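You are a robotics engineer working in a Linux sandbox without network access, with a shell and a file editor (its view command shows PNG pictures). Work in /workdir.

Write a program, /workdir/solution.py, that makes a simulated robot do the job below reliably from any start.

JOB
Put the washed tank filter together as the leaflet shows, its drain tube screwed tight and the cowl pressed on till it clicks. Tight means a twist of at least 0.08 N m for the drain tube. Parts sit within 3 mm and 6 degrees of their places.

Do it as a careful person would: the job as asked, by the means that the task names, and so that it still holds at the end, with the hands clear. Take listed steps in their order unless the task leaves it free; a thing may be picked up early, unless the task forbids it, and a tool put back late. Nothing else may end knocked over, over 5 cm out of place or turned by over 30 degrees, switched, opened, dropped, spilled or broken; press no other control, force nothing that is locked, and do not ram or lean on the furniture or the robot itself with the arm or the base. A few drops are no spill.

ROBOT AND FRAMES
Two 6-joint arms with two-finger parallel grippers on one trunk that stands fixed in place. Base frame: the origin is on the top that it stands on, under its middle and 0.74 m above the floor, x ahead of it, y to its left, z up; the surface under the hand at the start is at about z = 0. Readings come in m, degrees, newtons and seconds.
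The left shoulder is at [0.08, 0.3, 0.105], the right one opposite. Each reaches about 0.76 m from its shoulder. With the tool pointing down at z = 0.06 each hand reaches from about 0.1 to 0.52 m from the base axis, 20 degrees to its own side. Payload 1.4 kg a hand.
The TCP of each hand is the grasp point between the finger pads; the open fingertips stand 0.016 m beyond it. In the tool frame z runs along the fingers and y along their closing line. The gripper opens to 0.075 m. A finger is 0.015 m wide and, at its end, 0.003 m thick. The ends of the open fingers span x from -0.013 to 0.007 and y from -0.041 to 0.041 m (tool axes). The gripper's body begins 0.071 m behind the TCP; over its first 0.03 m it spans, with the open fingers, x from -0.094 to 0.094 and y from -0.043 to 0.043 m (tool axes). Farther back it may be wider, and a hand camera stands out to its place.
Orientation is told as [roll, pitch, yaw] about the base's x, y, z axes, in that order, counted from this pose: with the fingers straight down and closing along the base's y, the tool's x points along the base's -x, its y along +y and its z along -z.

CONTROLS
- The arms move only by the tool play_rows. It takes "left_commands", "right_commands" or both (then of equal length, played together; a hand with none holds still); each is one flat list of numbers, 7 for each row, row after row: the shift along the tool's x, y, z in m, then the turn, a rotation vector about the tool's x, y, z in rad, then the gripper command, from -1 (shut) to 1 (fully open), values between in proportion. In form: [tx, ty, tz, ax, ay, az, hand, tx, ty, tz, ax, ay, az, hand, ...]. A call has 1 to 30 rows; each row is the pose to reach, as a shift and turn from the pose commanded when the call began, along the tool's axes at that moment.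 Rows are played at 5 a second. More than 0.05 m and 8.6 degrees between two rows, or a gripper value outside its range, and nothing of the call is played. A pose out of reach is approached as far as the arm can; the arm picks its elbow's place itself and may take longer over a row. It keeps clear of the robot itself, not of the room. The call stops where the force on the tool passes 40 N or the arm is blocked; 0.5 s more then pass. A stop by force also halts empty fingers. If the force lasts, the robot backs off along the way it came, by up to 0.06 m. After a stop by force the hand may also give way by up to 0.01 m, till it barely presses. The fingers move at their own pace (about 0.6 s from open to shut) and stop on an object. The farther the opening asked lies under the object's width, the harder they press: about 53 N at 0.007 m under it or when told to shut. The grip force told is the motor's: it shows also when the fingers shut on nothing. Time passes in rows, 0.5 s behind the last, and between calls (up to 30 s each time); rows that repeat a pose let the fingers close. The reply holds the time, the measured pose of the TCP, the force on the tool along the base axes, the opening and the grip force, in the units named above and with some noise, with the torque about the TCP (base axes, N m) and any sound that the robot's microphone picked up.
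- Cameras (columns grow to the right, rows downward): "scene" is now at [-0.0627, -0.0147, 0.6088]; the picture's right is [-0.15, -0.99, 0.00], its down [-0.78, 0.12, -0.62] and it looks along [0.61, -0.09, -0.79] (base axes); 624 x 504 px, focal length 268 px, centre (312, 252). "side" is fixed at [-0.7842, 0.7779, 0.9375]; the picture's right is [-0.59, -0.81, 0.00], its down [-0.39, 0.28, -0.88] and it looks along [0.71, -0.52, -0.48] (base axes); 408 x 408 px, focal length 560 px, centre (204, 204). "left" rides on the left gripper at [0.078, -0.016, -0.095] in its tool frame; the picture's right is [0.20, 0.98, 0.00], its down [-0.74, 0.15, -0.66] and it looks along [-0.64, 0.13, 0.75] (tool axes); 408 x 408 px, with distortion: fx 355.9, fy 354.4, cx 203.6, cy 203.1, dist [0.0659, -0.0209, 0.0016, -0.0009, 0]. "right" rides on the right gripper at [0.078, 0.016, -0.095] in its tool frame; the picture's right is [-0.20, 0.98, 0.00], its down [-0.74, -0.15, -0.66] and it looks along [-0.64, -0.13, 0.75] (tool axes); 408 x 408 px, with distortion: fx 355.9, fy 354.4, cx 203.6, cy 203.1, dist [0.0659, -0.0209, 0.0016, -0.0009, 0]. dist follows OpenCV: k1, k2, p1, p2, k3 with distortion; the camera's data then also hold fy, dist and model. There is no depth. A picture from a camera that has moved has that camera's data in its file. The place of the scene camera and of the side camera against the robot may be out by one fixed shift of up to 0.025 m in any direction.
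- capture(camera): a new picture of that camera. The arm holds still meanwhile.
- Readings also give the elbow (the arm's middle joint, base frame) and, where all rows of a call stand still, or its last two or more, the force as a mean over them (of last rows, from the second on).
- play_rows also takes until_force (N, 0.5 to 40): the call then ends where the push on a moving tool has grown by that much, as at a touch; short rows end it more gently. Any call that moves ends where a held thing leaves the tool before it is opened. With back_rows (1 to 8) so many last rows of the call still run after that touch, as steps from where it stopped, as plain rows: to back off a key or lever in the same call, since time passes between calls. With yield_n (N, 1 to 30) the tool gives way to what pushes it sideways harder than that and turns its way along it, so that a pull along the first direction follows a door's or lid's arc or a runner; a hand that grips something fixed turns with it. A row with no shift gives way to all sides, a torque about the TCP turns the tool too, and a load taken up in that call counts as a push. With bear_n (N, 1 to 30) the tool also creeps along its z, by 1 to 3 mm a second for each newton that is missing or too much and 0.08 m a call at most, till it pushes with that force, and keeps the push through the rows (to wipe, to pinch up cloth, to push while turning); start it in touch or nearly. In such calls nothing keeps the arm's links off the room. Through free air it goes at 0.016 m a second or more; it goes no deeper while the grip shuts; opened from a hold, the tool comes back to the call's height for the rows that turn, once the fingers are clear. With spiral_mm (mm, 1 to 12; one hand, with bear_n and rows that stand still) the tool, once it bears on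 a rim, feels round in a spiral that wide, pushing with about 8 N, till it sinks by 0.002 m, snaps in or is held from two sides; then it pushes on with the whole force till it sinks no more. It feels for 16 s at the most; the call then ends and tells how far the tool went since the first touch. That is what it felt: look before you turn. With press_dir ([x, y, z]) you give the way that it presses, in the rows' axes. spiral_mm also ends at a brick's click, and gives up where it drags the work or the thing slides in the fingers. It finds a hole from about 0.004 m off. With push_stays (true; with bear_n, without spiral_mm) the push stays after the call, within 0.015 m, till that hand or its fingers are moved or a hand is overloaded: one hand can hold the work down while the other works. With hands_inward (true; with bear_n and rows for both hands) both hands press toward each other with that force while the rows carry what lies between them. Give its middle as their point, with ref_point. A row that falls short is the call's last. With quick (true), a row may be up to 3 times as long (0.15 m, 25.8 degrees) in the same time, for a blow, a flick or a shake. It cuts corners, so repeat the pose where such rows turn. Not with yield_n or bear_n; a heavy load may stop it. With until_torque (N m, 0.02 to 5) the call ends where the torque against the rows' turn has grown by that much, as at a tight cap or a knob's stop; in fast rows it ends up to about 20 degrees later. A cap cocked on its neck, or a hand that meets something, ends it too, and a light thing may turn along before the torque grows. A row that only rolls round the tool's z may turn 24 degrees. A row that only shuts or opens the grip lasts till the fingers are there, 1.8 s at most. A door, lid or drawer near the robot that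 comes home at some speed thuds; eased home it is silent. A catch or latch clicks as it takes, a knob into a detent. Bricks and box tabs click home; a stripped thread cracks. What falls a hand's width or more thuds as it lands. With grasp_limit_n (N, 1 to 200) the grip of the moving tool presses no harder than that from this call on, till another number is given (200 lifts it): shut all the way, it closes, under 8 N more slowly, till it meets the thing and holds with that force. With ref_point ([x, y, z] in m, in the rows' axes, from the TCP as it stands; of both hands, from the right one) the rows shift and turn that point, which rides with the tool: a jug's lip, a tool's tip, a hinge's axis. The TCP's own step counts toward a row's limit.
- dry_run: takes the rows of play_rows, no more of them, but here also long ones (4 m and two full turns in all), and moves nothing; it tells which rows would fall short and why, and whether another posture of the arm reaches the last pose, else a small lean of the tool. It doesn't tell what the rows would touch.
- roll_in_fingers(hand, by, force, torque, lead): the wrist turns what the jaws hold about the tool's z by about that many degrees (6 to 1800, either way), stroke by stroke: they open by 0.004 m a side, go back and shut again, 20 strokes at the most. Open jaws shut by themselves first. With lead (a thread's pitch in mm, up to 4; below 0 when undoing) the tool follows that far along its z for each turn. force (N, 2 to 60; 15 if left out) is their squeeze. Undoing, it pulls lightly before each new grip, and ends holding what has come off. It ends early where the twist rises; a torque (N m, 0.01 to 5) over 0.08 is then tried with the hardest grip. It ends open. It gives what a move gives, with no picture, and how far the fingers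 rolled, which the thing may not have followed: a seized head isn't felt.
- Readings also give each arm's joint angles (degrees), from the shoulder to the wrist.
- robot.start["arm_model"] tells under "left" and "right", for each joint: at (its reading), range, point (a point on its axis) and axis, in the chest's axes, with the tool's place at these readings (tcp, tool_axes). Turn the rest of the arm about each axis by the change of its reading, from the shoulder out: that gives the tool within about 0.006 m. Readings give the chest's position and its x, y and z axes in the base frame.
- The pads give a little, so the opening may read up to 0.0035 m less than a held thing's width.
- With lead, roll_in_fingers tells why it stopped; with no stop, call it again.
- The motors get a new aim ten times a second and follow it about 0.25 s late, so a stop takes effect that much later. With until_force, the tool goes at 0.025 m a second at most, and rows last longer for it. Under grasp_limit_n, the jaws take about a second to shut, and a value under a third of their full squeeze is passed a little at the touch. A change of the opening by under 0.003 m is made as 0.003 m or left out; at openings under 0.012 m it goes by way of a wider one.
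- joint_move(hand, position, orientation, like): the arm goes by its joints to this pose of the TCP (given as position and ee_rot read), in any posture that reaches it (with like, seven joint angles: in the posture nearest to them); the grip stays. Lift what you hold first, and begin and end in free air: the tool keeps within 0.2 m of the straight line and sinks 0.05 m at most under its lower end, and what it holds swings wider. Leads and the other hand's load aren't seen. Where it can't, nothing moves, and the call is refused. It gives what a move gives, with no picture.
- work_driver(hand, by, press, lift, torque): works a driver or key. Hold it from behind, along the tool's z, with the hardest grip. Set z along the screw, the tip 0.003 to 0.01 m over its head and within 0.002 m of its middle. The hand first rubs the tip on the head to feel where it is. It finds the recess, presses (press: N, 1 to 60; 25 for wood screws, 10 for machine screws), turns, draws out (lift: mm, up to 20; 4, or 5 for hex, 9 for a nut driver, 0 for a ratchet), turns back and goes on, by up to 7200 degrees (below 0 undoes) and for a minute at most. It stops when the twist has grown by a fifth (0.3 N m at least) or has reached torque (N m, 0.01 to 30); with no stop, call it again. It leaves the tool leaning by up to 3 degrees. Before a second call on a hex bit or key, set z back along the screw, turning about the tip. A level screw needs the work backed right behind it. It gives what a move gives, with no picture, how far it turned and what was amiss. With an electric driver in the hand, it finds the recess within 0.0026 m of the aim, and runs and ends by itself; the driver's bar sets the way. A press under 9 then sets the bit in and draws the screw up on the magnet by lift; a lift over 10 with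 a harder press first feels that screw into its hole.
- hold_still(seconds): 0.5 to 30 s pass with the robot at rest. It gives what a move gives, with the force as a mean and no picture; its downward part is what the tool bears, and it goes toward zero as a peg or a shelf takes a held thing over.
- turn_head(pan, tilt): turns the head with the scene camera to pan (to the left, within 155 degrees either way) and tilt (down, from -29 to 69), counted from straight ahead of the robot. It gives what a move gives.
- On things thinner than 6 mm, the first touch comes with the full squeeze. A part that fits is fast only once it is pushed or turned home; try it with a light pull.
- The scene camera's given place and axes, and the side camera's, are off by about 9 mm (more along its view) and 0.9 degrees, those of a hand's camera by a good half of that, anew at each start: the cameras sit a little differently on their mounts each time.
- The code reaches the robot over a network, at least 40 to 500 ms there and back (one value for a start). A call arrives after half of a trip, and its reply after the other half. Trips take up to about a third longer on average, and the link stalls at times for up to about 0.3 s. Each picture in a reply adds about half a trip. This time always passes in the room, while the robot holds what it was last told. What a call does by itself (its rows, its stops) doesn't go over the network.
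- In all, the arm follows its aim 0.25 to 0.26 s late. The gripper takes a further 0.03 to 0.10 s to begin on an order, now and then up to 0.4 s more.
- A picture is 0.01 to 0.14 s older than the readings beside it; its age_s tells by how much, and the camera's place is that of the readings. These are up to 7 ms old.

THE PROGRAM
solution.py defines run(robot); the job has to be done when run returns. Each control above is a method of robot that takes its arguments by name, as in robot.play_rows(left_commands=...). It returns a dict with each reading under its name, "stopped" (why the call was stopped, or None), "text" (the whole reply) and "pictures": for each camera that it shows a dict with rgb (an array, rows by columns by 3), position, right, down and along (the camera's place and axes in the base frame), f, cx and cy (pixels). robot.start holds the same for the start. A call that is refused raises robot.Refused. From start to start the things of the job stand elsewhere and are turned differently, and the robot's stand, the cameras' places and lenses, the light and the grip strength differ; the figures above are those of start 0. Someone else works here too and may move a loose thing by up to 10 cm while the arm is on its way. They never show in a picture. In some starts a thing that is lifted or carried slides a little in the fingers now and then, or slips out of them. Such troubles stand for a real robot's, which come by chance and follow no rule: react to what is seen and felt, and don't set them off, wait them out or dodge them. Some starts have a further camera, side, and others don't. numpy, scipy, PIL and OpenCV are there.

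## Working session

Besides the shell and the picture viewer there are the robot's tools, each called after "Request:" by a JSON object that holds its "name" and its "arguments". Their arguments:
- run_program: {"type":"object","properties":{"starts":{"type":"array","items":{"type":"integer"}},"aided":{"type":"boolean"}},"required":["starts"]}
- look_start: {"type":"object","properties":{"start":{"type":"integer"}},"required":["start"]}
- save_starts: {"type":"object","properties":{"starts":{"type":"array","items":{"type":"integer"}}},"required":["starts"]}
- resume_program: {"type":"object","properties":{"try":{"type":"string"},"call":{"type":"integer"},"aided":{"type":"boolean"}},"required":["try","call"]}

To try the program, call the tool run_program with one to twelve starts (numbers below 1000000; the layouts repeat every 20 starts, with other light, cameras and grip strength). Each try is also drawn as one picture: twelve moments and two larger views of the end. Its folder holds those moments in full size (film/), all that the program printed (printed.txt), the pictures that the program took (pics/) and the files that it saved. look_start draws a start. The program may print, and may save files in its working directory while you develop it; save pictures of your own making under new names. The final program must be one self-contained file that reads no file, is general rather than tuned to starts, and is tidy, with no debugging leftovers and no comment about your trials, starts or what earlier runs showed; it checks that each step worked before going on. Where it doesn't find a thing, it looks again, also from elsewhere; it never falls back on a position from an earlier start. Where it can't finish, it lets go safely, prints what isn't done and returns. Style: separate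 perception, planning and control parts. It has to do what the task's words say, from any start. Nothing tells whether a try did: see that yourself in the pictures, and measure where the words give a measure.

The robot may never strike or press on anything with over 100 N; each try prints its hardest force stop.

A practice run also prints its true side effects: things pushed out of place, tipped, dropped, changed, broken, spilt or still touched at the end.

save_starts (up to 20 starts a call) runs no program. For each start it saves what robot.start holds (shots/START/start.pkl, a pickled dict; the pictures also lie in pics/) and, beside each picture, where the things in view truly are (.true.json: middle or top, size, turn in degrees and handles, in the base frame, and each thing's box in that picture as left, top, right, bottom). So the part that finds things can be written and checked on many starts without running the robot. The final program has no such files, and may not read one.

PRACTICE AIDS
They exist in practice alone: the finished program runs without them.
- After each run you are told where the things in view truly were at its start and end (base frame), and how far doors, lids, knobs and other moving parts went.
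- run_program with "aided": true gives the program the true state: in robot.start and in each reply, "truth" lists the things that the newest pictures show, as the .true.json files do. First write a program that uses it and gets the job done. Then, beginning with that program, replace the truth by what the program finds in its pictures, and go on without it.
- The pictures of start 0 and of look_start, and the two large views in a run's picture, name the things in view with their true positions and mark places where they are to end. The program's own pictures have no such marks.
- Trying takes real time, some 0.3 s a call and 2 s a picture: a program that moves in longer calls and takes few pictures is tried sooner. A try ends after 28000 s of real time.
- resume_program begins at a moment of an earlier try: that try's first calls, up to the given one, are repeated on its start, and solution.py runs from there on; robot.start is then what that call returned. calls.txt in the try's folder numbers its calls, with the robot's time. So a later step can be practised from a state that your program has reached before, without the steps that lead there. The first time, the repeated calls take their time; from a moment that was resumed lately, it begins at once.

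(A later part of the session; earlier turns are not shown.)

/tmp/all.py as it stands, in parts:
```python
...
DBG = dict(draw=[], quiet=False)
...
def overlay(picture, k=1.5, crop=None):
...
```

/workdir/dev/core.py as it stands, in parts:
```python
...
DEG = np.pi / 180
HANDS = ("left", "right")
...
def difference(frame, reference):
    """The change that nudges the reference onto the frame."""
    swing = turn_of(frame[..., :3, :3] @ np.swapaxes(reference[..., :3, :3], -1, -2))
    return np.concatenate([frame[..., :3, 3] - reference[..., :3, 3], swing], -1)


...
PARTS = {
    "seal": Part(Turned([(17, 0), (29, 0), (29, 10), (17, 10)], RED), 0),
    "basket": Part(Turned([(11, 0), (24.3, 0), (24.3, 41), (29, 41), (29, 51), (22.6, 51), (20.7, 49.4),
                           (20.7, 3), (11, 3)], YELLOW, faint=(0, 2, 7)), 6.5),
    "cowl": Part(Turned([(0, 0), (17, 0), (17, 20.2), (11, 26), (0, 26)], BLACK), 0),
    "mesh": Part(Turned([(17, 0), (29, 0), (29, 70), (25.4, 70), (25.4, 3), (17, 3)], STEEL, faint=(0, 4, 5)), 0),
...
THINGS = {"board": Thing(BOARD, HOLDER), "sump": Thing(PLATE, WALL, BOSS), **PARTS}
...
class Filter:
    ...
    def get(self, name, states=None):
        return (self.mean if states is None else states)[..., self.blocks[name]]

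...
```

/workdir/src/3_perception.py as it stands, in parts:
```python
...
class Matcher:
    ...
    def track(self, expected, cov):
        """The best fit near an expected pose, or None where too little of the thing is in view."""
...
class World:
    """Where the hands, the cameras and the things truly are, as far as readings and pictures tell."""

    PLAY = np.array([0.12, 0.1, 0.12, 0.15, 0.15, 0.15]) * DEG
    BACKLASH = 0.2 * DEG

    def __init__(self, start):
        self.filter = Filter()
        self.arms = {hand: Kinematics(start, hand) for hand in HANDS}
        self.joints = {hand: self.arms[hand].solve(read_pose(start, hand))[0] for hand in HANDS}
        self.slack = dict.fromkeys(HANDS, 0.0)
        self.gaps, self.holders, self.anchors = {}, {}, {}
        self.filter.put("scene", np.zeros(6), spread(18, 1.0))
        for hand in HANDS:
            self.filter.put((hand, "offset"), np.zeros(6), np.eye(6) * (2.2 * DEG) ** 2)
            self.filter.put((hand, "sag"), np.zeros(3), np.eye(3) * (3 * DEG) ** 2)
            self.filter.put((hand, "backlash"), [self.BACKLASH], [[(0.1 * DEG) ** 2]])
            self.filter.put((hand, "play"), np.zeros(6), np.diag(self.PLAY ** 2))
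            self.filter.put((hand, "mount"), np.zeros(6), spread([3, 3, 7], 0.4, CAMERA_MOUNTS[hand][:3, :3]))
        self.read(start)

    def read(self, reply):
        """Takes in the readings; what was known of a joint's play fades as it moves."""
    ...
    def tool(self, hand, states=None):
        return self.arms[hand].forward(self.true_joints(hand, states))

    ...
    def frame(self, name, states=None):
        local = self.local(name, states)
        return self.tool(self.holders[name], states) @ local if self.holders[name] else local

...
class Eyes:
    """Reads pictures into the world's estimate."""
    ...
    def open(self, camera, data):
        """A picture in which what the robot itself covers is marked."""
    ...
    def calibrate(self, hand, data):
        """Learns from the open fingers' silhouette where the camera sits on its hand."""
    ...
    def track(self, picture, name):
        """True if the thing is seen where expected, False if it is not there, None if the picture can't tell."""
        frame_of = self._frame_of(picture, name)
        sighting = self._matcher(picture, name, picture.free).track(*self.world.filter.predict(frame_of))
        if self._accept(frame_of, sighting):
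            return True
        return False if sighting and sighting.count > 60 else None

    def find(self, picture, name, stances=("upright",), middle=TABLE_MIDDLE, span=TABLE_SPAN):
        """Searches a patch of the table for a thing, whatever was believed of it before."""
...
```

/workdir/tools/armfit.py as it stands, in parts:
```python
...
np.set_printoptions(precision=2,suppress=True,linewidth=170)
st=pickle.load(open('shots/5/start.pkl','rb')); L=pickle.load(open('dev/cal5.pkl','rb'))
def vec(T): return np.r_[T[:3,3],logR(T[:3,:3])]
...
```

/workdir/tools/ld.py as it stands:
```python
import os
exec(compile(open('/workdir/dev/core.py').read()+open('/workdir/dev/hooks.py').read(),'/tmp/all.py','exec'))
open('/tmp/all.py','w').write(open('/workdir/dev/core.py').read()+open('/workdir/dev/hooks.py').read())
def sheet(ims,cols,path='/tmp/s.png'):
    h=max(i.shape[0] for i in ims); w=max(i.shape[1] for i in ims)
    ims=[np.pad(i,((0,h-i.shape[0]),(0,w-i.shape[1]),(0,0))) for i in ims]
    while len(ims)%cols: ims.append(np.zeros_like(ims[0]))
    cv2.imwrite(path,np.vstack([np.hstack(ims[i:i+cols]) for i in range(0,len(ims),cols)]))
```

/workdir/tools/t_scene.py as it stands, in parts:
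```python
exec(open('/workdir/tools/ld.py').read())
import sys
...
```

View /tmp/s2.png

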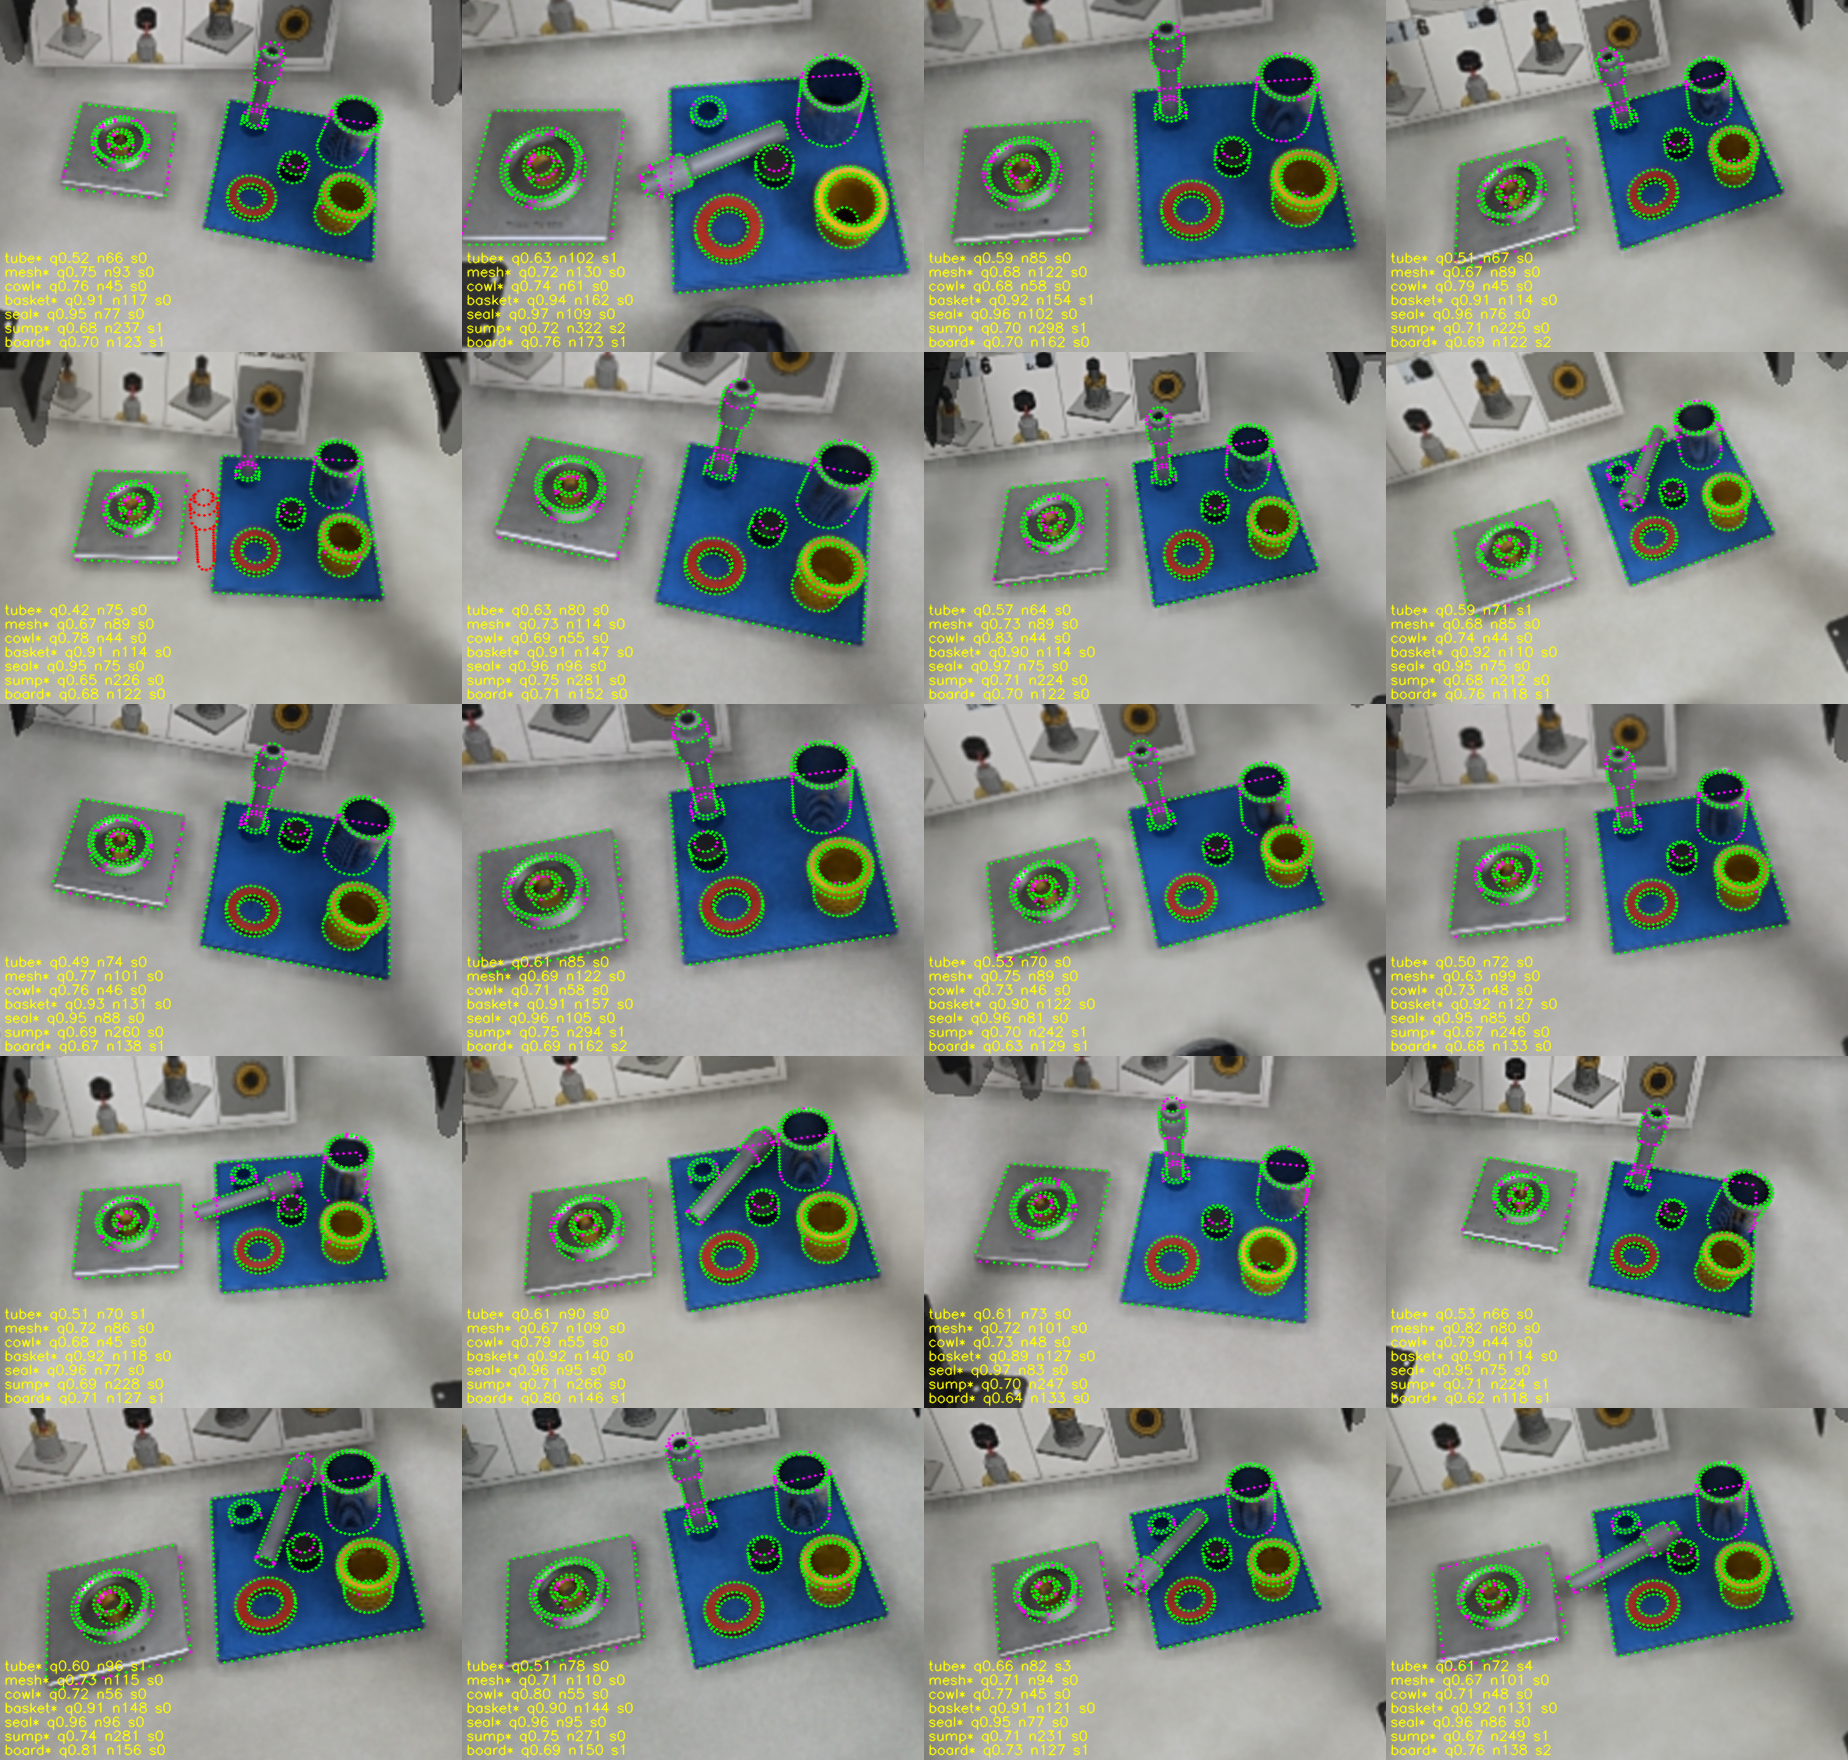

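```bash
cd /workdir; cat > tools/t_track.py <<'E'
exec(open('/workdir/tools/ld.py').read())
import sys
st=pickle.load(open('shots/5/start.pkl','rb')); w=World(st); e=Eyes(w)
for h in HANDS: e.calibrate(h,st['pictures'][h])
p=e.open('scene',st['pictures']['scene'])
for n in THINGS:
    if n in PARTS: e.find(p,n,('upright','lying') if n=='tube' else ('upright',),w.frame('board')[:2,3],(.12,.12))
    else: e.find(p,n)
DBG['draw']=[]; ims=[]
TR=dict(board=(.325,-.08,0),sump=(.325,.13,0),seal=(.273,-.03,.008),basket=(.273,-.132,.008),cowl=(.325,-.075,.008),mesh=(.375,-.132,.008),tube=(.383,-.018,.008))
def err(): return ' '.join('%s %s'%(n,(w.frame(n)[:3,3]-TR[n])*1e3) for n in THINGS)
print(err())
for i,l in enumerate(pickle.load(open(sys.argv[1],'rb'))):
    if l['cam'] not in HANDS: continue
    t=time.time(); w.read(l['read']); a=w.tool(l['cam']); p=e.open(l['cam'],l['pic'])
    for n in THINGS: e.track(p,n)
    d=difference(w.tool(l['cam']),a)
    im,tx=overlay(p,1.15); ims.append(im)
    if i%int(sys.argv[2])==0: print(i,l['cam'][0],d[:3]*1e3,tx,'%.1fs'%(time.time()-t))
print(err())
for h in HANDS: print(h,w.filter.get((h,'offset'))/DEG,w.filter.get((h,'sag'))/DEG,w.filter.get((h,'backlash'))/DEG,w.filter.get((h,'mount'))*1e3)
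sheet(ims[::int(sys.argv[2])][:20],4)
E
python tools/t_track.py runs/005_start5/log.pkl 1;  cp /tmp/s.png /tmp/s2.png; python tools/t_track.py runs/006_start5/log.pkl 5
```

```text
board [-26.16   3.59  -0.  ] sump [-25.45   4.19   0.  ] seal [-26.22   3.32   0.  ] basket [-26.18   3.1    0.01] cowl [-25.83   3.34  -0.  ] mesh [-27.07   3.03  -0.01] tube [-26.26   3.56  -0.  ]
1 r [-11.64   2.17   0.05] board q0.68 n120 s3 | sump q0.69 n69 s2 | seal q0.95 n126 s2 | basket q0.94 n151 s1 | cowl q0.44 n76 s0 | mesh q0.76 n140 s1 | tube q0.75 n99 s1 0.3s
2 r [ 2.89 -1.32 -0.21] board q0.83 n144 s2 | seal q0.95 n115 s1 | basket q0.92 n225 s1 | cowl q0.42 n81 s0 | mesh q0.74 n108 s0 | tube q0.76 n45 s0 0.1s
3 r [ 0.75 -0.93  0.13] board q0.83 n153 s1 | seal q0.92 n90 s0 | basket q0.90 n278 s1 | cowl q0.66 n86 s0 | mesh q0.73 n97 s0 | tube q0.86 n16 s0 0.2s
4 r [ 3.78  1.6  -0.7 ] board q0.97 n58 s3 | seal q0.94 n43 s0 | basket q0.90 n266 s2 | cowl q0.60 n84 s0 | mesh q0.61 n55 s0 0.1s
5 r [ 0.17 -3.43 -0.53] board q0.88 n104 s2 | sump q0.76 n171 s2 | seal q0.96 n163 s0 | basket q0.88 n80 s1 | cowl q0.43 n92 s0 | mesh q0.44 n27 s0 0.2s
6 r [-0.1  -0.44 -0.34] board q0.93 n80 s1 | sump q0.84 n67 s1 | seal q0.95 n212 s1 | basket q0.92 n40 s4 | cowl q0.29 n116 s0 0.2s
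7 r [-2.13  2.01  0.35] board q0.52 n129 s14 | sump q0.52 n59 s2 | seal q0.51 n169 s0 | basket q0.63 n65 s0 | cowl q0.21 n102 s0 | mesh q0.29 n84 s0 | tube q0.08 n65 s0 0.1s
8 r [-1.5   0.58  0.13] board q0.88 n69 s17 | seal q0.93 n27 s1 | cowl q0.34 n96 s2 | mesh q0.83 n207 s1 0.1s
9 r [-0.95  0.16  0.39] board q0.78 n91 s7 | sump q0.60 n17 s0 | seal q0.93 n38 s0 | basket q0.90 n18 s0 | cowl q0.53 n68 s2 | mesh q0.79 n152 s1 | tube q-0.02 n25 s0 0.1s
11 r [-0.18  0.1   0.14] board q0.83 n96 s2 | sump q0.54 n17 s0 | seal q0.94 n38 s0 | basket q0.85 n18 s0 | cowl q0.52 n68 s0 | mesh q0.79 n152 s0 | tube q0.00 n59 s0 0.1s
12 r [-0.32  0.18 -0.03] board q0.84 n94 s3 | sump q0.60 n17 s0 | seal q0.93 n38 s0 | basket q0.88 n19 s0 | cowl q0.53 n68 s0 | mesh q0.82 n152 s0 | tube q-0.01 n89 s0 0.1s
13 r [ 0.02 -0.2   0.04] board q0.82 n95 s2 | sump q0.49 n18 s0 | seal q0.94 n38 s0 | basket q0.86 n19 s0 | cowl q0.56 n68 s1 | mesh q0.81 n152 s0 | tube q-0.02 n96 s0 0.1s
14 r [-0.11  0.04 -0.01] board q0.81 n96 s2 | sump q0.53 n17 s0 | seal q0.94 n38 s0 | basket q0.91 n19 s0 | cowl q0.48 n68 s0 | mesh q0.80 n152 s0 | tube q-0.04 n96 s0 0.1s
15 r [-0.1  -0.01 -0.  ] board q0.81 n96 s1 | sump q0.49 n17 s0 | seal q0.94 n38 s0 | basket q0.85 n19 s0 | cowl q0.51 n68 s0 | mesh q0.80 n152 s0 | tube q-0.04 n25 s0 0.1s
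16 l [-7.76  7.52 -6.49] board q0.98 n15 s1 | sump q0.70 n470 s2 0.2s
17 l [-2.47  0.83  1.18] sump q0.65 n537 s2 0.1s
18 l [-1.53  0.7   0.98] sump q0.55 n599 s2 0.1s
19 l [-6.37  4.01  5.59] sump q0.78 n556 s18 0.1s
20 l [ 6.15 -4.68  6.19] sump q0.52 n561 s10 0.1s
21 l [ 0.39  1.12 -1.15] board q0.69 n53 s6 | sump q0.69 n424 s2 0.1s
22 l [-1.43  0.37 -1.53] board q0.55 n91 s2 | sump q0.66 n16 s0 | cowl q0.10 n77 s0 | mesh q0.34 n78 s0 | tube q0.16 n136 s5 0.1s
23 l [-1.03 -0.35  0.7 ] board q0.65 n103 s1 | sump q0.39 n15 s0 | cowl q0.27 n61 s1 | mesh q0.54 n59 s2 | tube q0.07 n141 s3 0.2s
board [-12.95   4.77  -0.03] sump [-18.03   4.99   0.04] seal [-14.07   3.55   0.07] basket [-11.53   3.41   0.36] cowl [-12.79   5.05   0.04] mesh [-12.78   5.88  -0.19] tube [-14.39   6.33  -0.22]
left [ 1.08  0.04  1.76  2.53  1.24 -0.53] [-3.01  0.56 -2.22] [0.16] [ 2.48  1.   -5.47 -2.24 -2.13 -0.98]
right [ 2.54 -1.26  1.01  0.83  0.29 -3.28] [3.98 1.76 3.66] [0.11] [ 6.49  1.72 -6.72 -5.25  0.28 -7.25]
board [-26.16   3.59  -0.  ] sump [-25.45   4.19   0.  ] seal [-26.22   3.32   0.  ] basket [-26.18   3.1    0.01] cowl [-25.83   3.34  -0.  ] mesh [-27.07   3.03  -0.01] tube [-26.26   3.56  -0.  ]
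5 r [ 0.91 -0.82 -0.41] board q0.82 n104 s0 | seal q0.96 n17 s0 | basket q0.91 n79 s1 | cowl q0.54 n77 s0 | mesh q0.76 n177 s0 | tube q0.76 n44 s0 0.2s
10 r [-0.53 -0.07 -0.61] board q0.83 n115 s2 | sump q0.70 n279 s1 | seal q0.95 n146 s0 | basket q0.99 n15 s0 | cowl q0.46 n86 s0 | tube q0.77 n50 s0 0.1s
15 r [ 0.01  0.26 -0.28] board q0.92 n90 s0 | sump q0.74 n263 s0 | seal q0.95 n140 s1 | basket q0.90 n200 s1 | cowl q0.36 n82 s0 | mesh q0.73 n88 s0 0.1s
20 r [ 0.79  0.94 -0.09] board q0.89 n93 s1 | sump q0.75 n302 s1 | seal q0.96 n144 s1 | basket q0.87 n83 s1 | cowl q0.42 n84 s0 | mesh q0.57 n15 s0 | tube q0.80 n25 s0 0.2s
25 r [-0.37 -0.47 -0.01] board q0.82 n107 s1 | sump q0.69 n290 s0 | seal q0.97 n136 s0 | basket q0.88 n70 s2 | cowl q0.47 n80 s0 | tube q0.85 n45 s0 0.1s
30 r [-0.52  0.36 -0.09] board q0.86 n145 s1 | sump q0.74 n81 s3 | seal q0.94 n126 s1 | basket q0.92 n219 s0 | cowl q0.61 n63 s0 | mesh q0.76 n129 s0 | tube q0.70 n101 s2 0.1s
35 r [ 0.2  -0.06  0.3 ] board q0.94 n89 s0 | sump q0.79 n218 s1 | seal q0.93 n164 s0 | basket q0.91 n164 s1 | cowl q0.46 n53 s0 0.1s
40 r [0.13 0.04 0.29] board q0.89 n144 s0 | sump q0.71 n82 s1 | seal q0.93 n116 s1 | basket q0.92 n224 s1 | cowl q0.72 n47 s0 | mesh q0.73 n111 s0 | tube q0.69 n95 s1 0.2s
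45 r [-0.15  0.79  0.19] board q0.83 n139 s2 | seal q0.95 n83 s0 | basket q0.91 n207 s0 | cowl q0.48 n65 s0 | mesh q0.77 n123 s0 | tube q0.75 n52 s0 0.1s
50 l [ 0.73 -0.56  0.38] board q0.99 n22 s1 | sump q0.80 n409 s0 | seal q0.96 n16 s0 0.1s
55 l [0.15 0.33 0.02] board q0.76 n76 s0 | sump q0.80 n436 s0 | seal q0.95 n54 s0 | tube q0.83 n28 s0 0.1s
60 l [-0.03  0.52 -0.09] board q0.90 n105 s0 | sump q0.93 n18 s0 | seal q0.96 n136 s2 | basket q0.93 n176 s0 | cowl q0.66 n73 s1 | mesh q0.70 n131 s1 | tube q0.68 n29 s0 0.2s
65 l [ 1.   -1.41 -0.59] board q0.87 n72 s1 | sump q0.81 n145 s3 | seal q0.95 n143 s2 | basket q0.95 n19 s1 | cowl q0.76 n35 s0 0.1s
70 l [-0.58 -0.03 -0.38] board q0.72 n75 s1 | sump q0.81 n410 s0 | seal q0.96 n15 s0 | tube q0.78 n14 s0 0.1s
75 l [-0.28  0.74 -0.34] board q0.83 n128 s0 | seal q0.95 n140 s1 | basket q0.91 n168 s0 | cowl q0.66 n69 s0 | mesh q0.77 n84 s1 | tube q0.72 n86 s1 0.1s
80 l [-0.64 -0.33 -0.71] board q0.85 n102 s1 | seal q0.95 n136 s1 | basket q0.93 n181 s0 | cowl q0.68 n79 s0 | mesh q0.61 n90 s1 | tube q0.80 n27 s0 0.1s
85 l [-0.02 -0.25 -0.75] board q0.81 n86 s0 | sump q0.82 n326 s2 | seal q0.94 n132 s1 | basket q0.84 n20 s0 | cowl q0.58 n63 s0 | mesh q0.52 n20 s0 | tube q0.79 n24 s0 0.1s
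90 l [ 0.03 -0.1   0.15] board q0.85 n70 s0 | sump q0.81 n405 s0 | seal q0.94 n104 s0 | cowl q0.60 n63 s0 | mesh q0.65 n41 s0 | tube q0.74 n30 s0 0.1s
board [-7.25  2.41  0.12] sump [-10.37   2.97  -0.06] seal [-8.01  1.63  0.38] basket [-5.98  1.55  0.56] cowl [-7.1   2.46  0.24] mesh [-6.73  3.4  -0.55] tube [-8.18  3.58 -0.69]
left [ 0.88  0.14 -0.14  3.46  0.43  0.3 ] [2.87 4.75 4.66] [0.15] [ 2.81  0.93 -5.85 -2.9  -2.91 -0.2 ]
right [ 1.12 -0.27 -0.06  1.08  0.32 -3.26] [2.05 3.31 4.59] [0.16] [ 6.34  1.83 -7.01 -4.34  2.5  -7.83]
```

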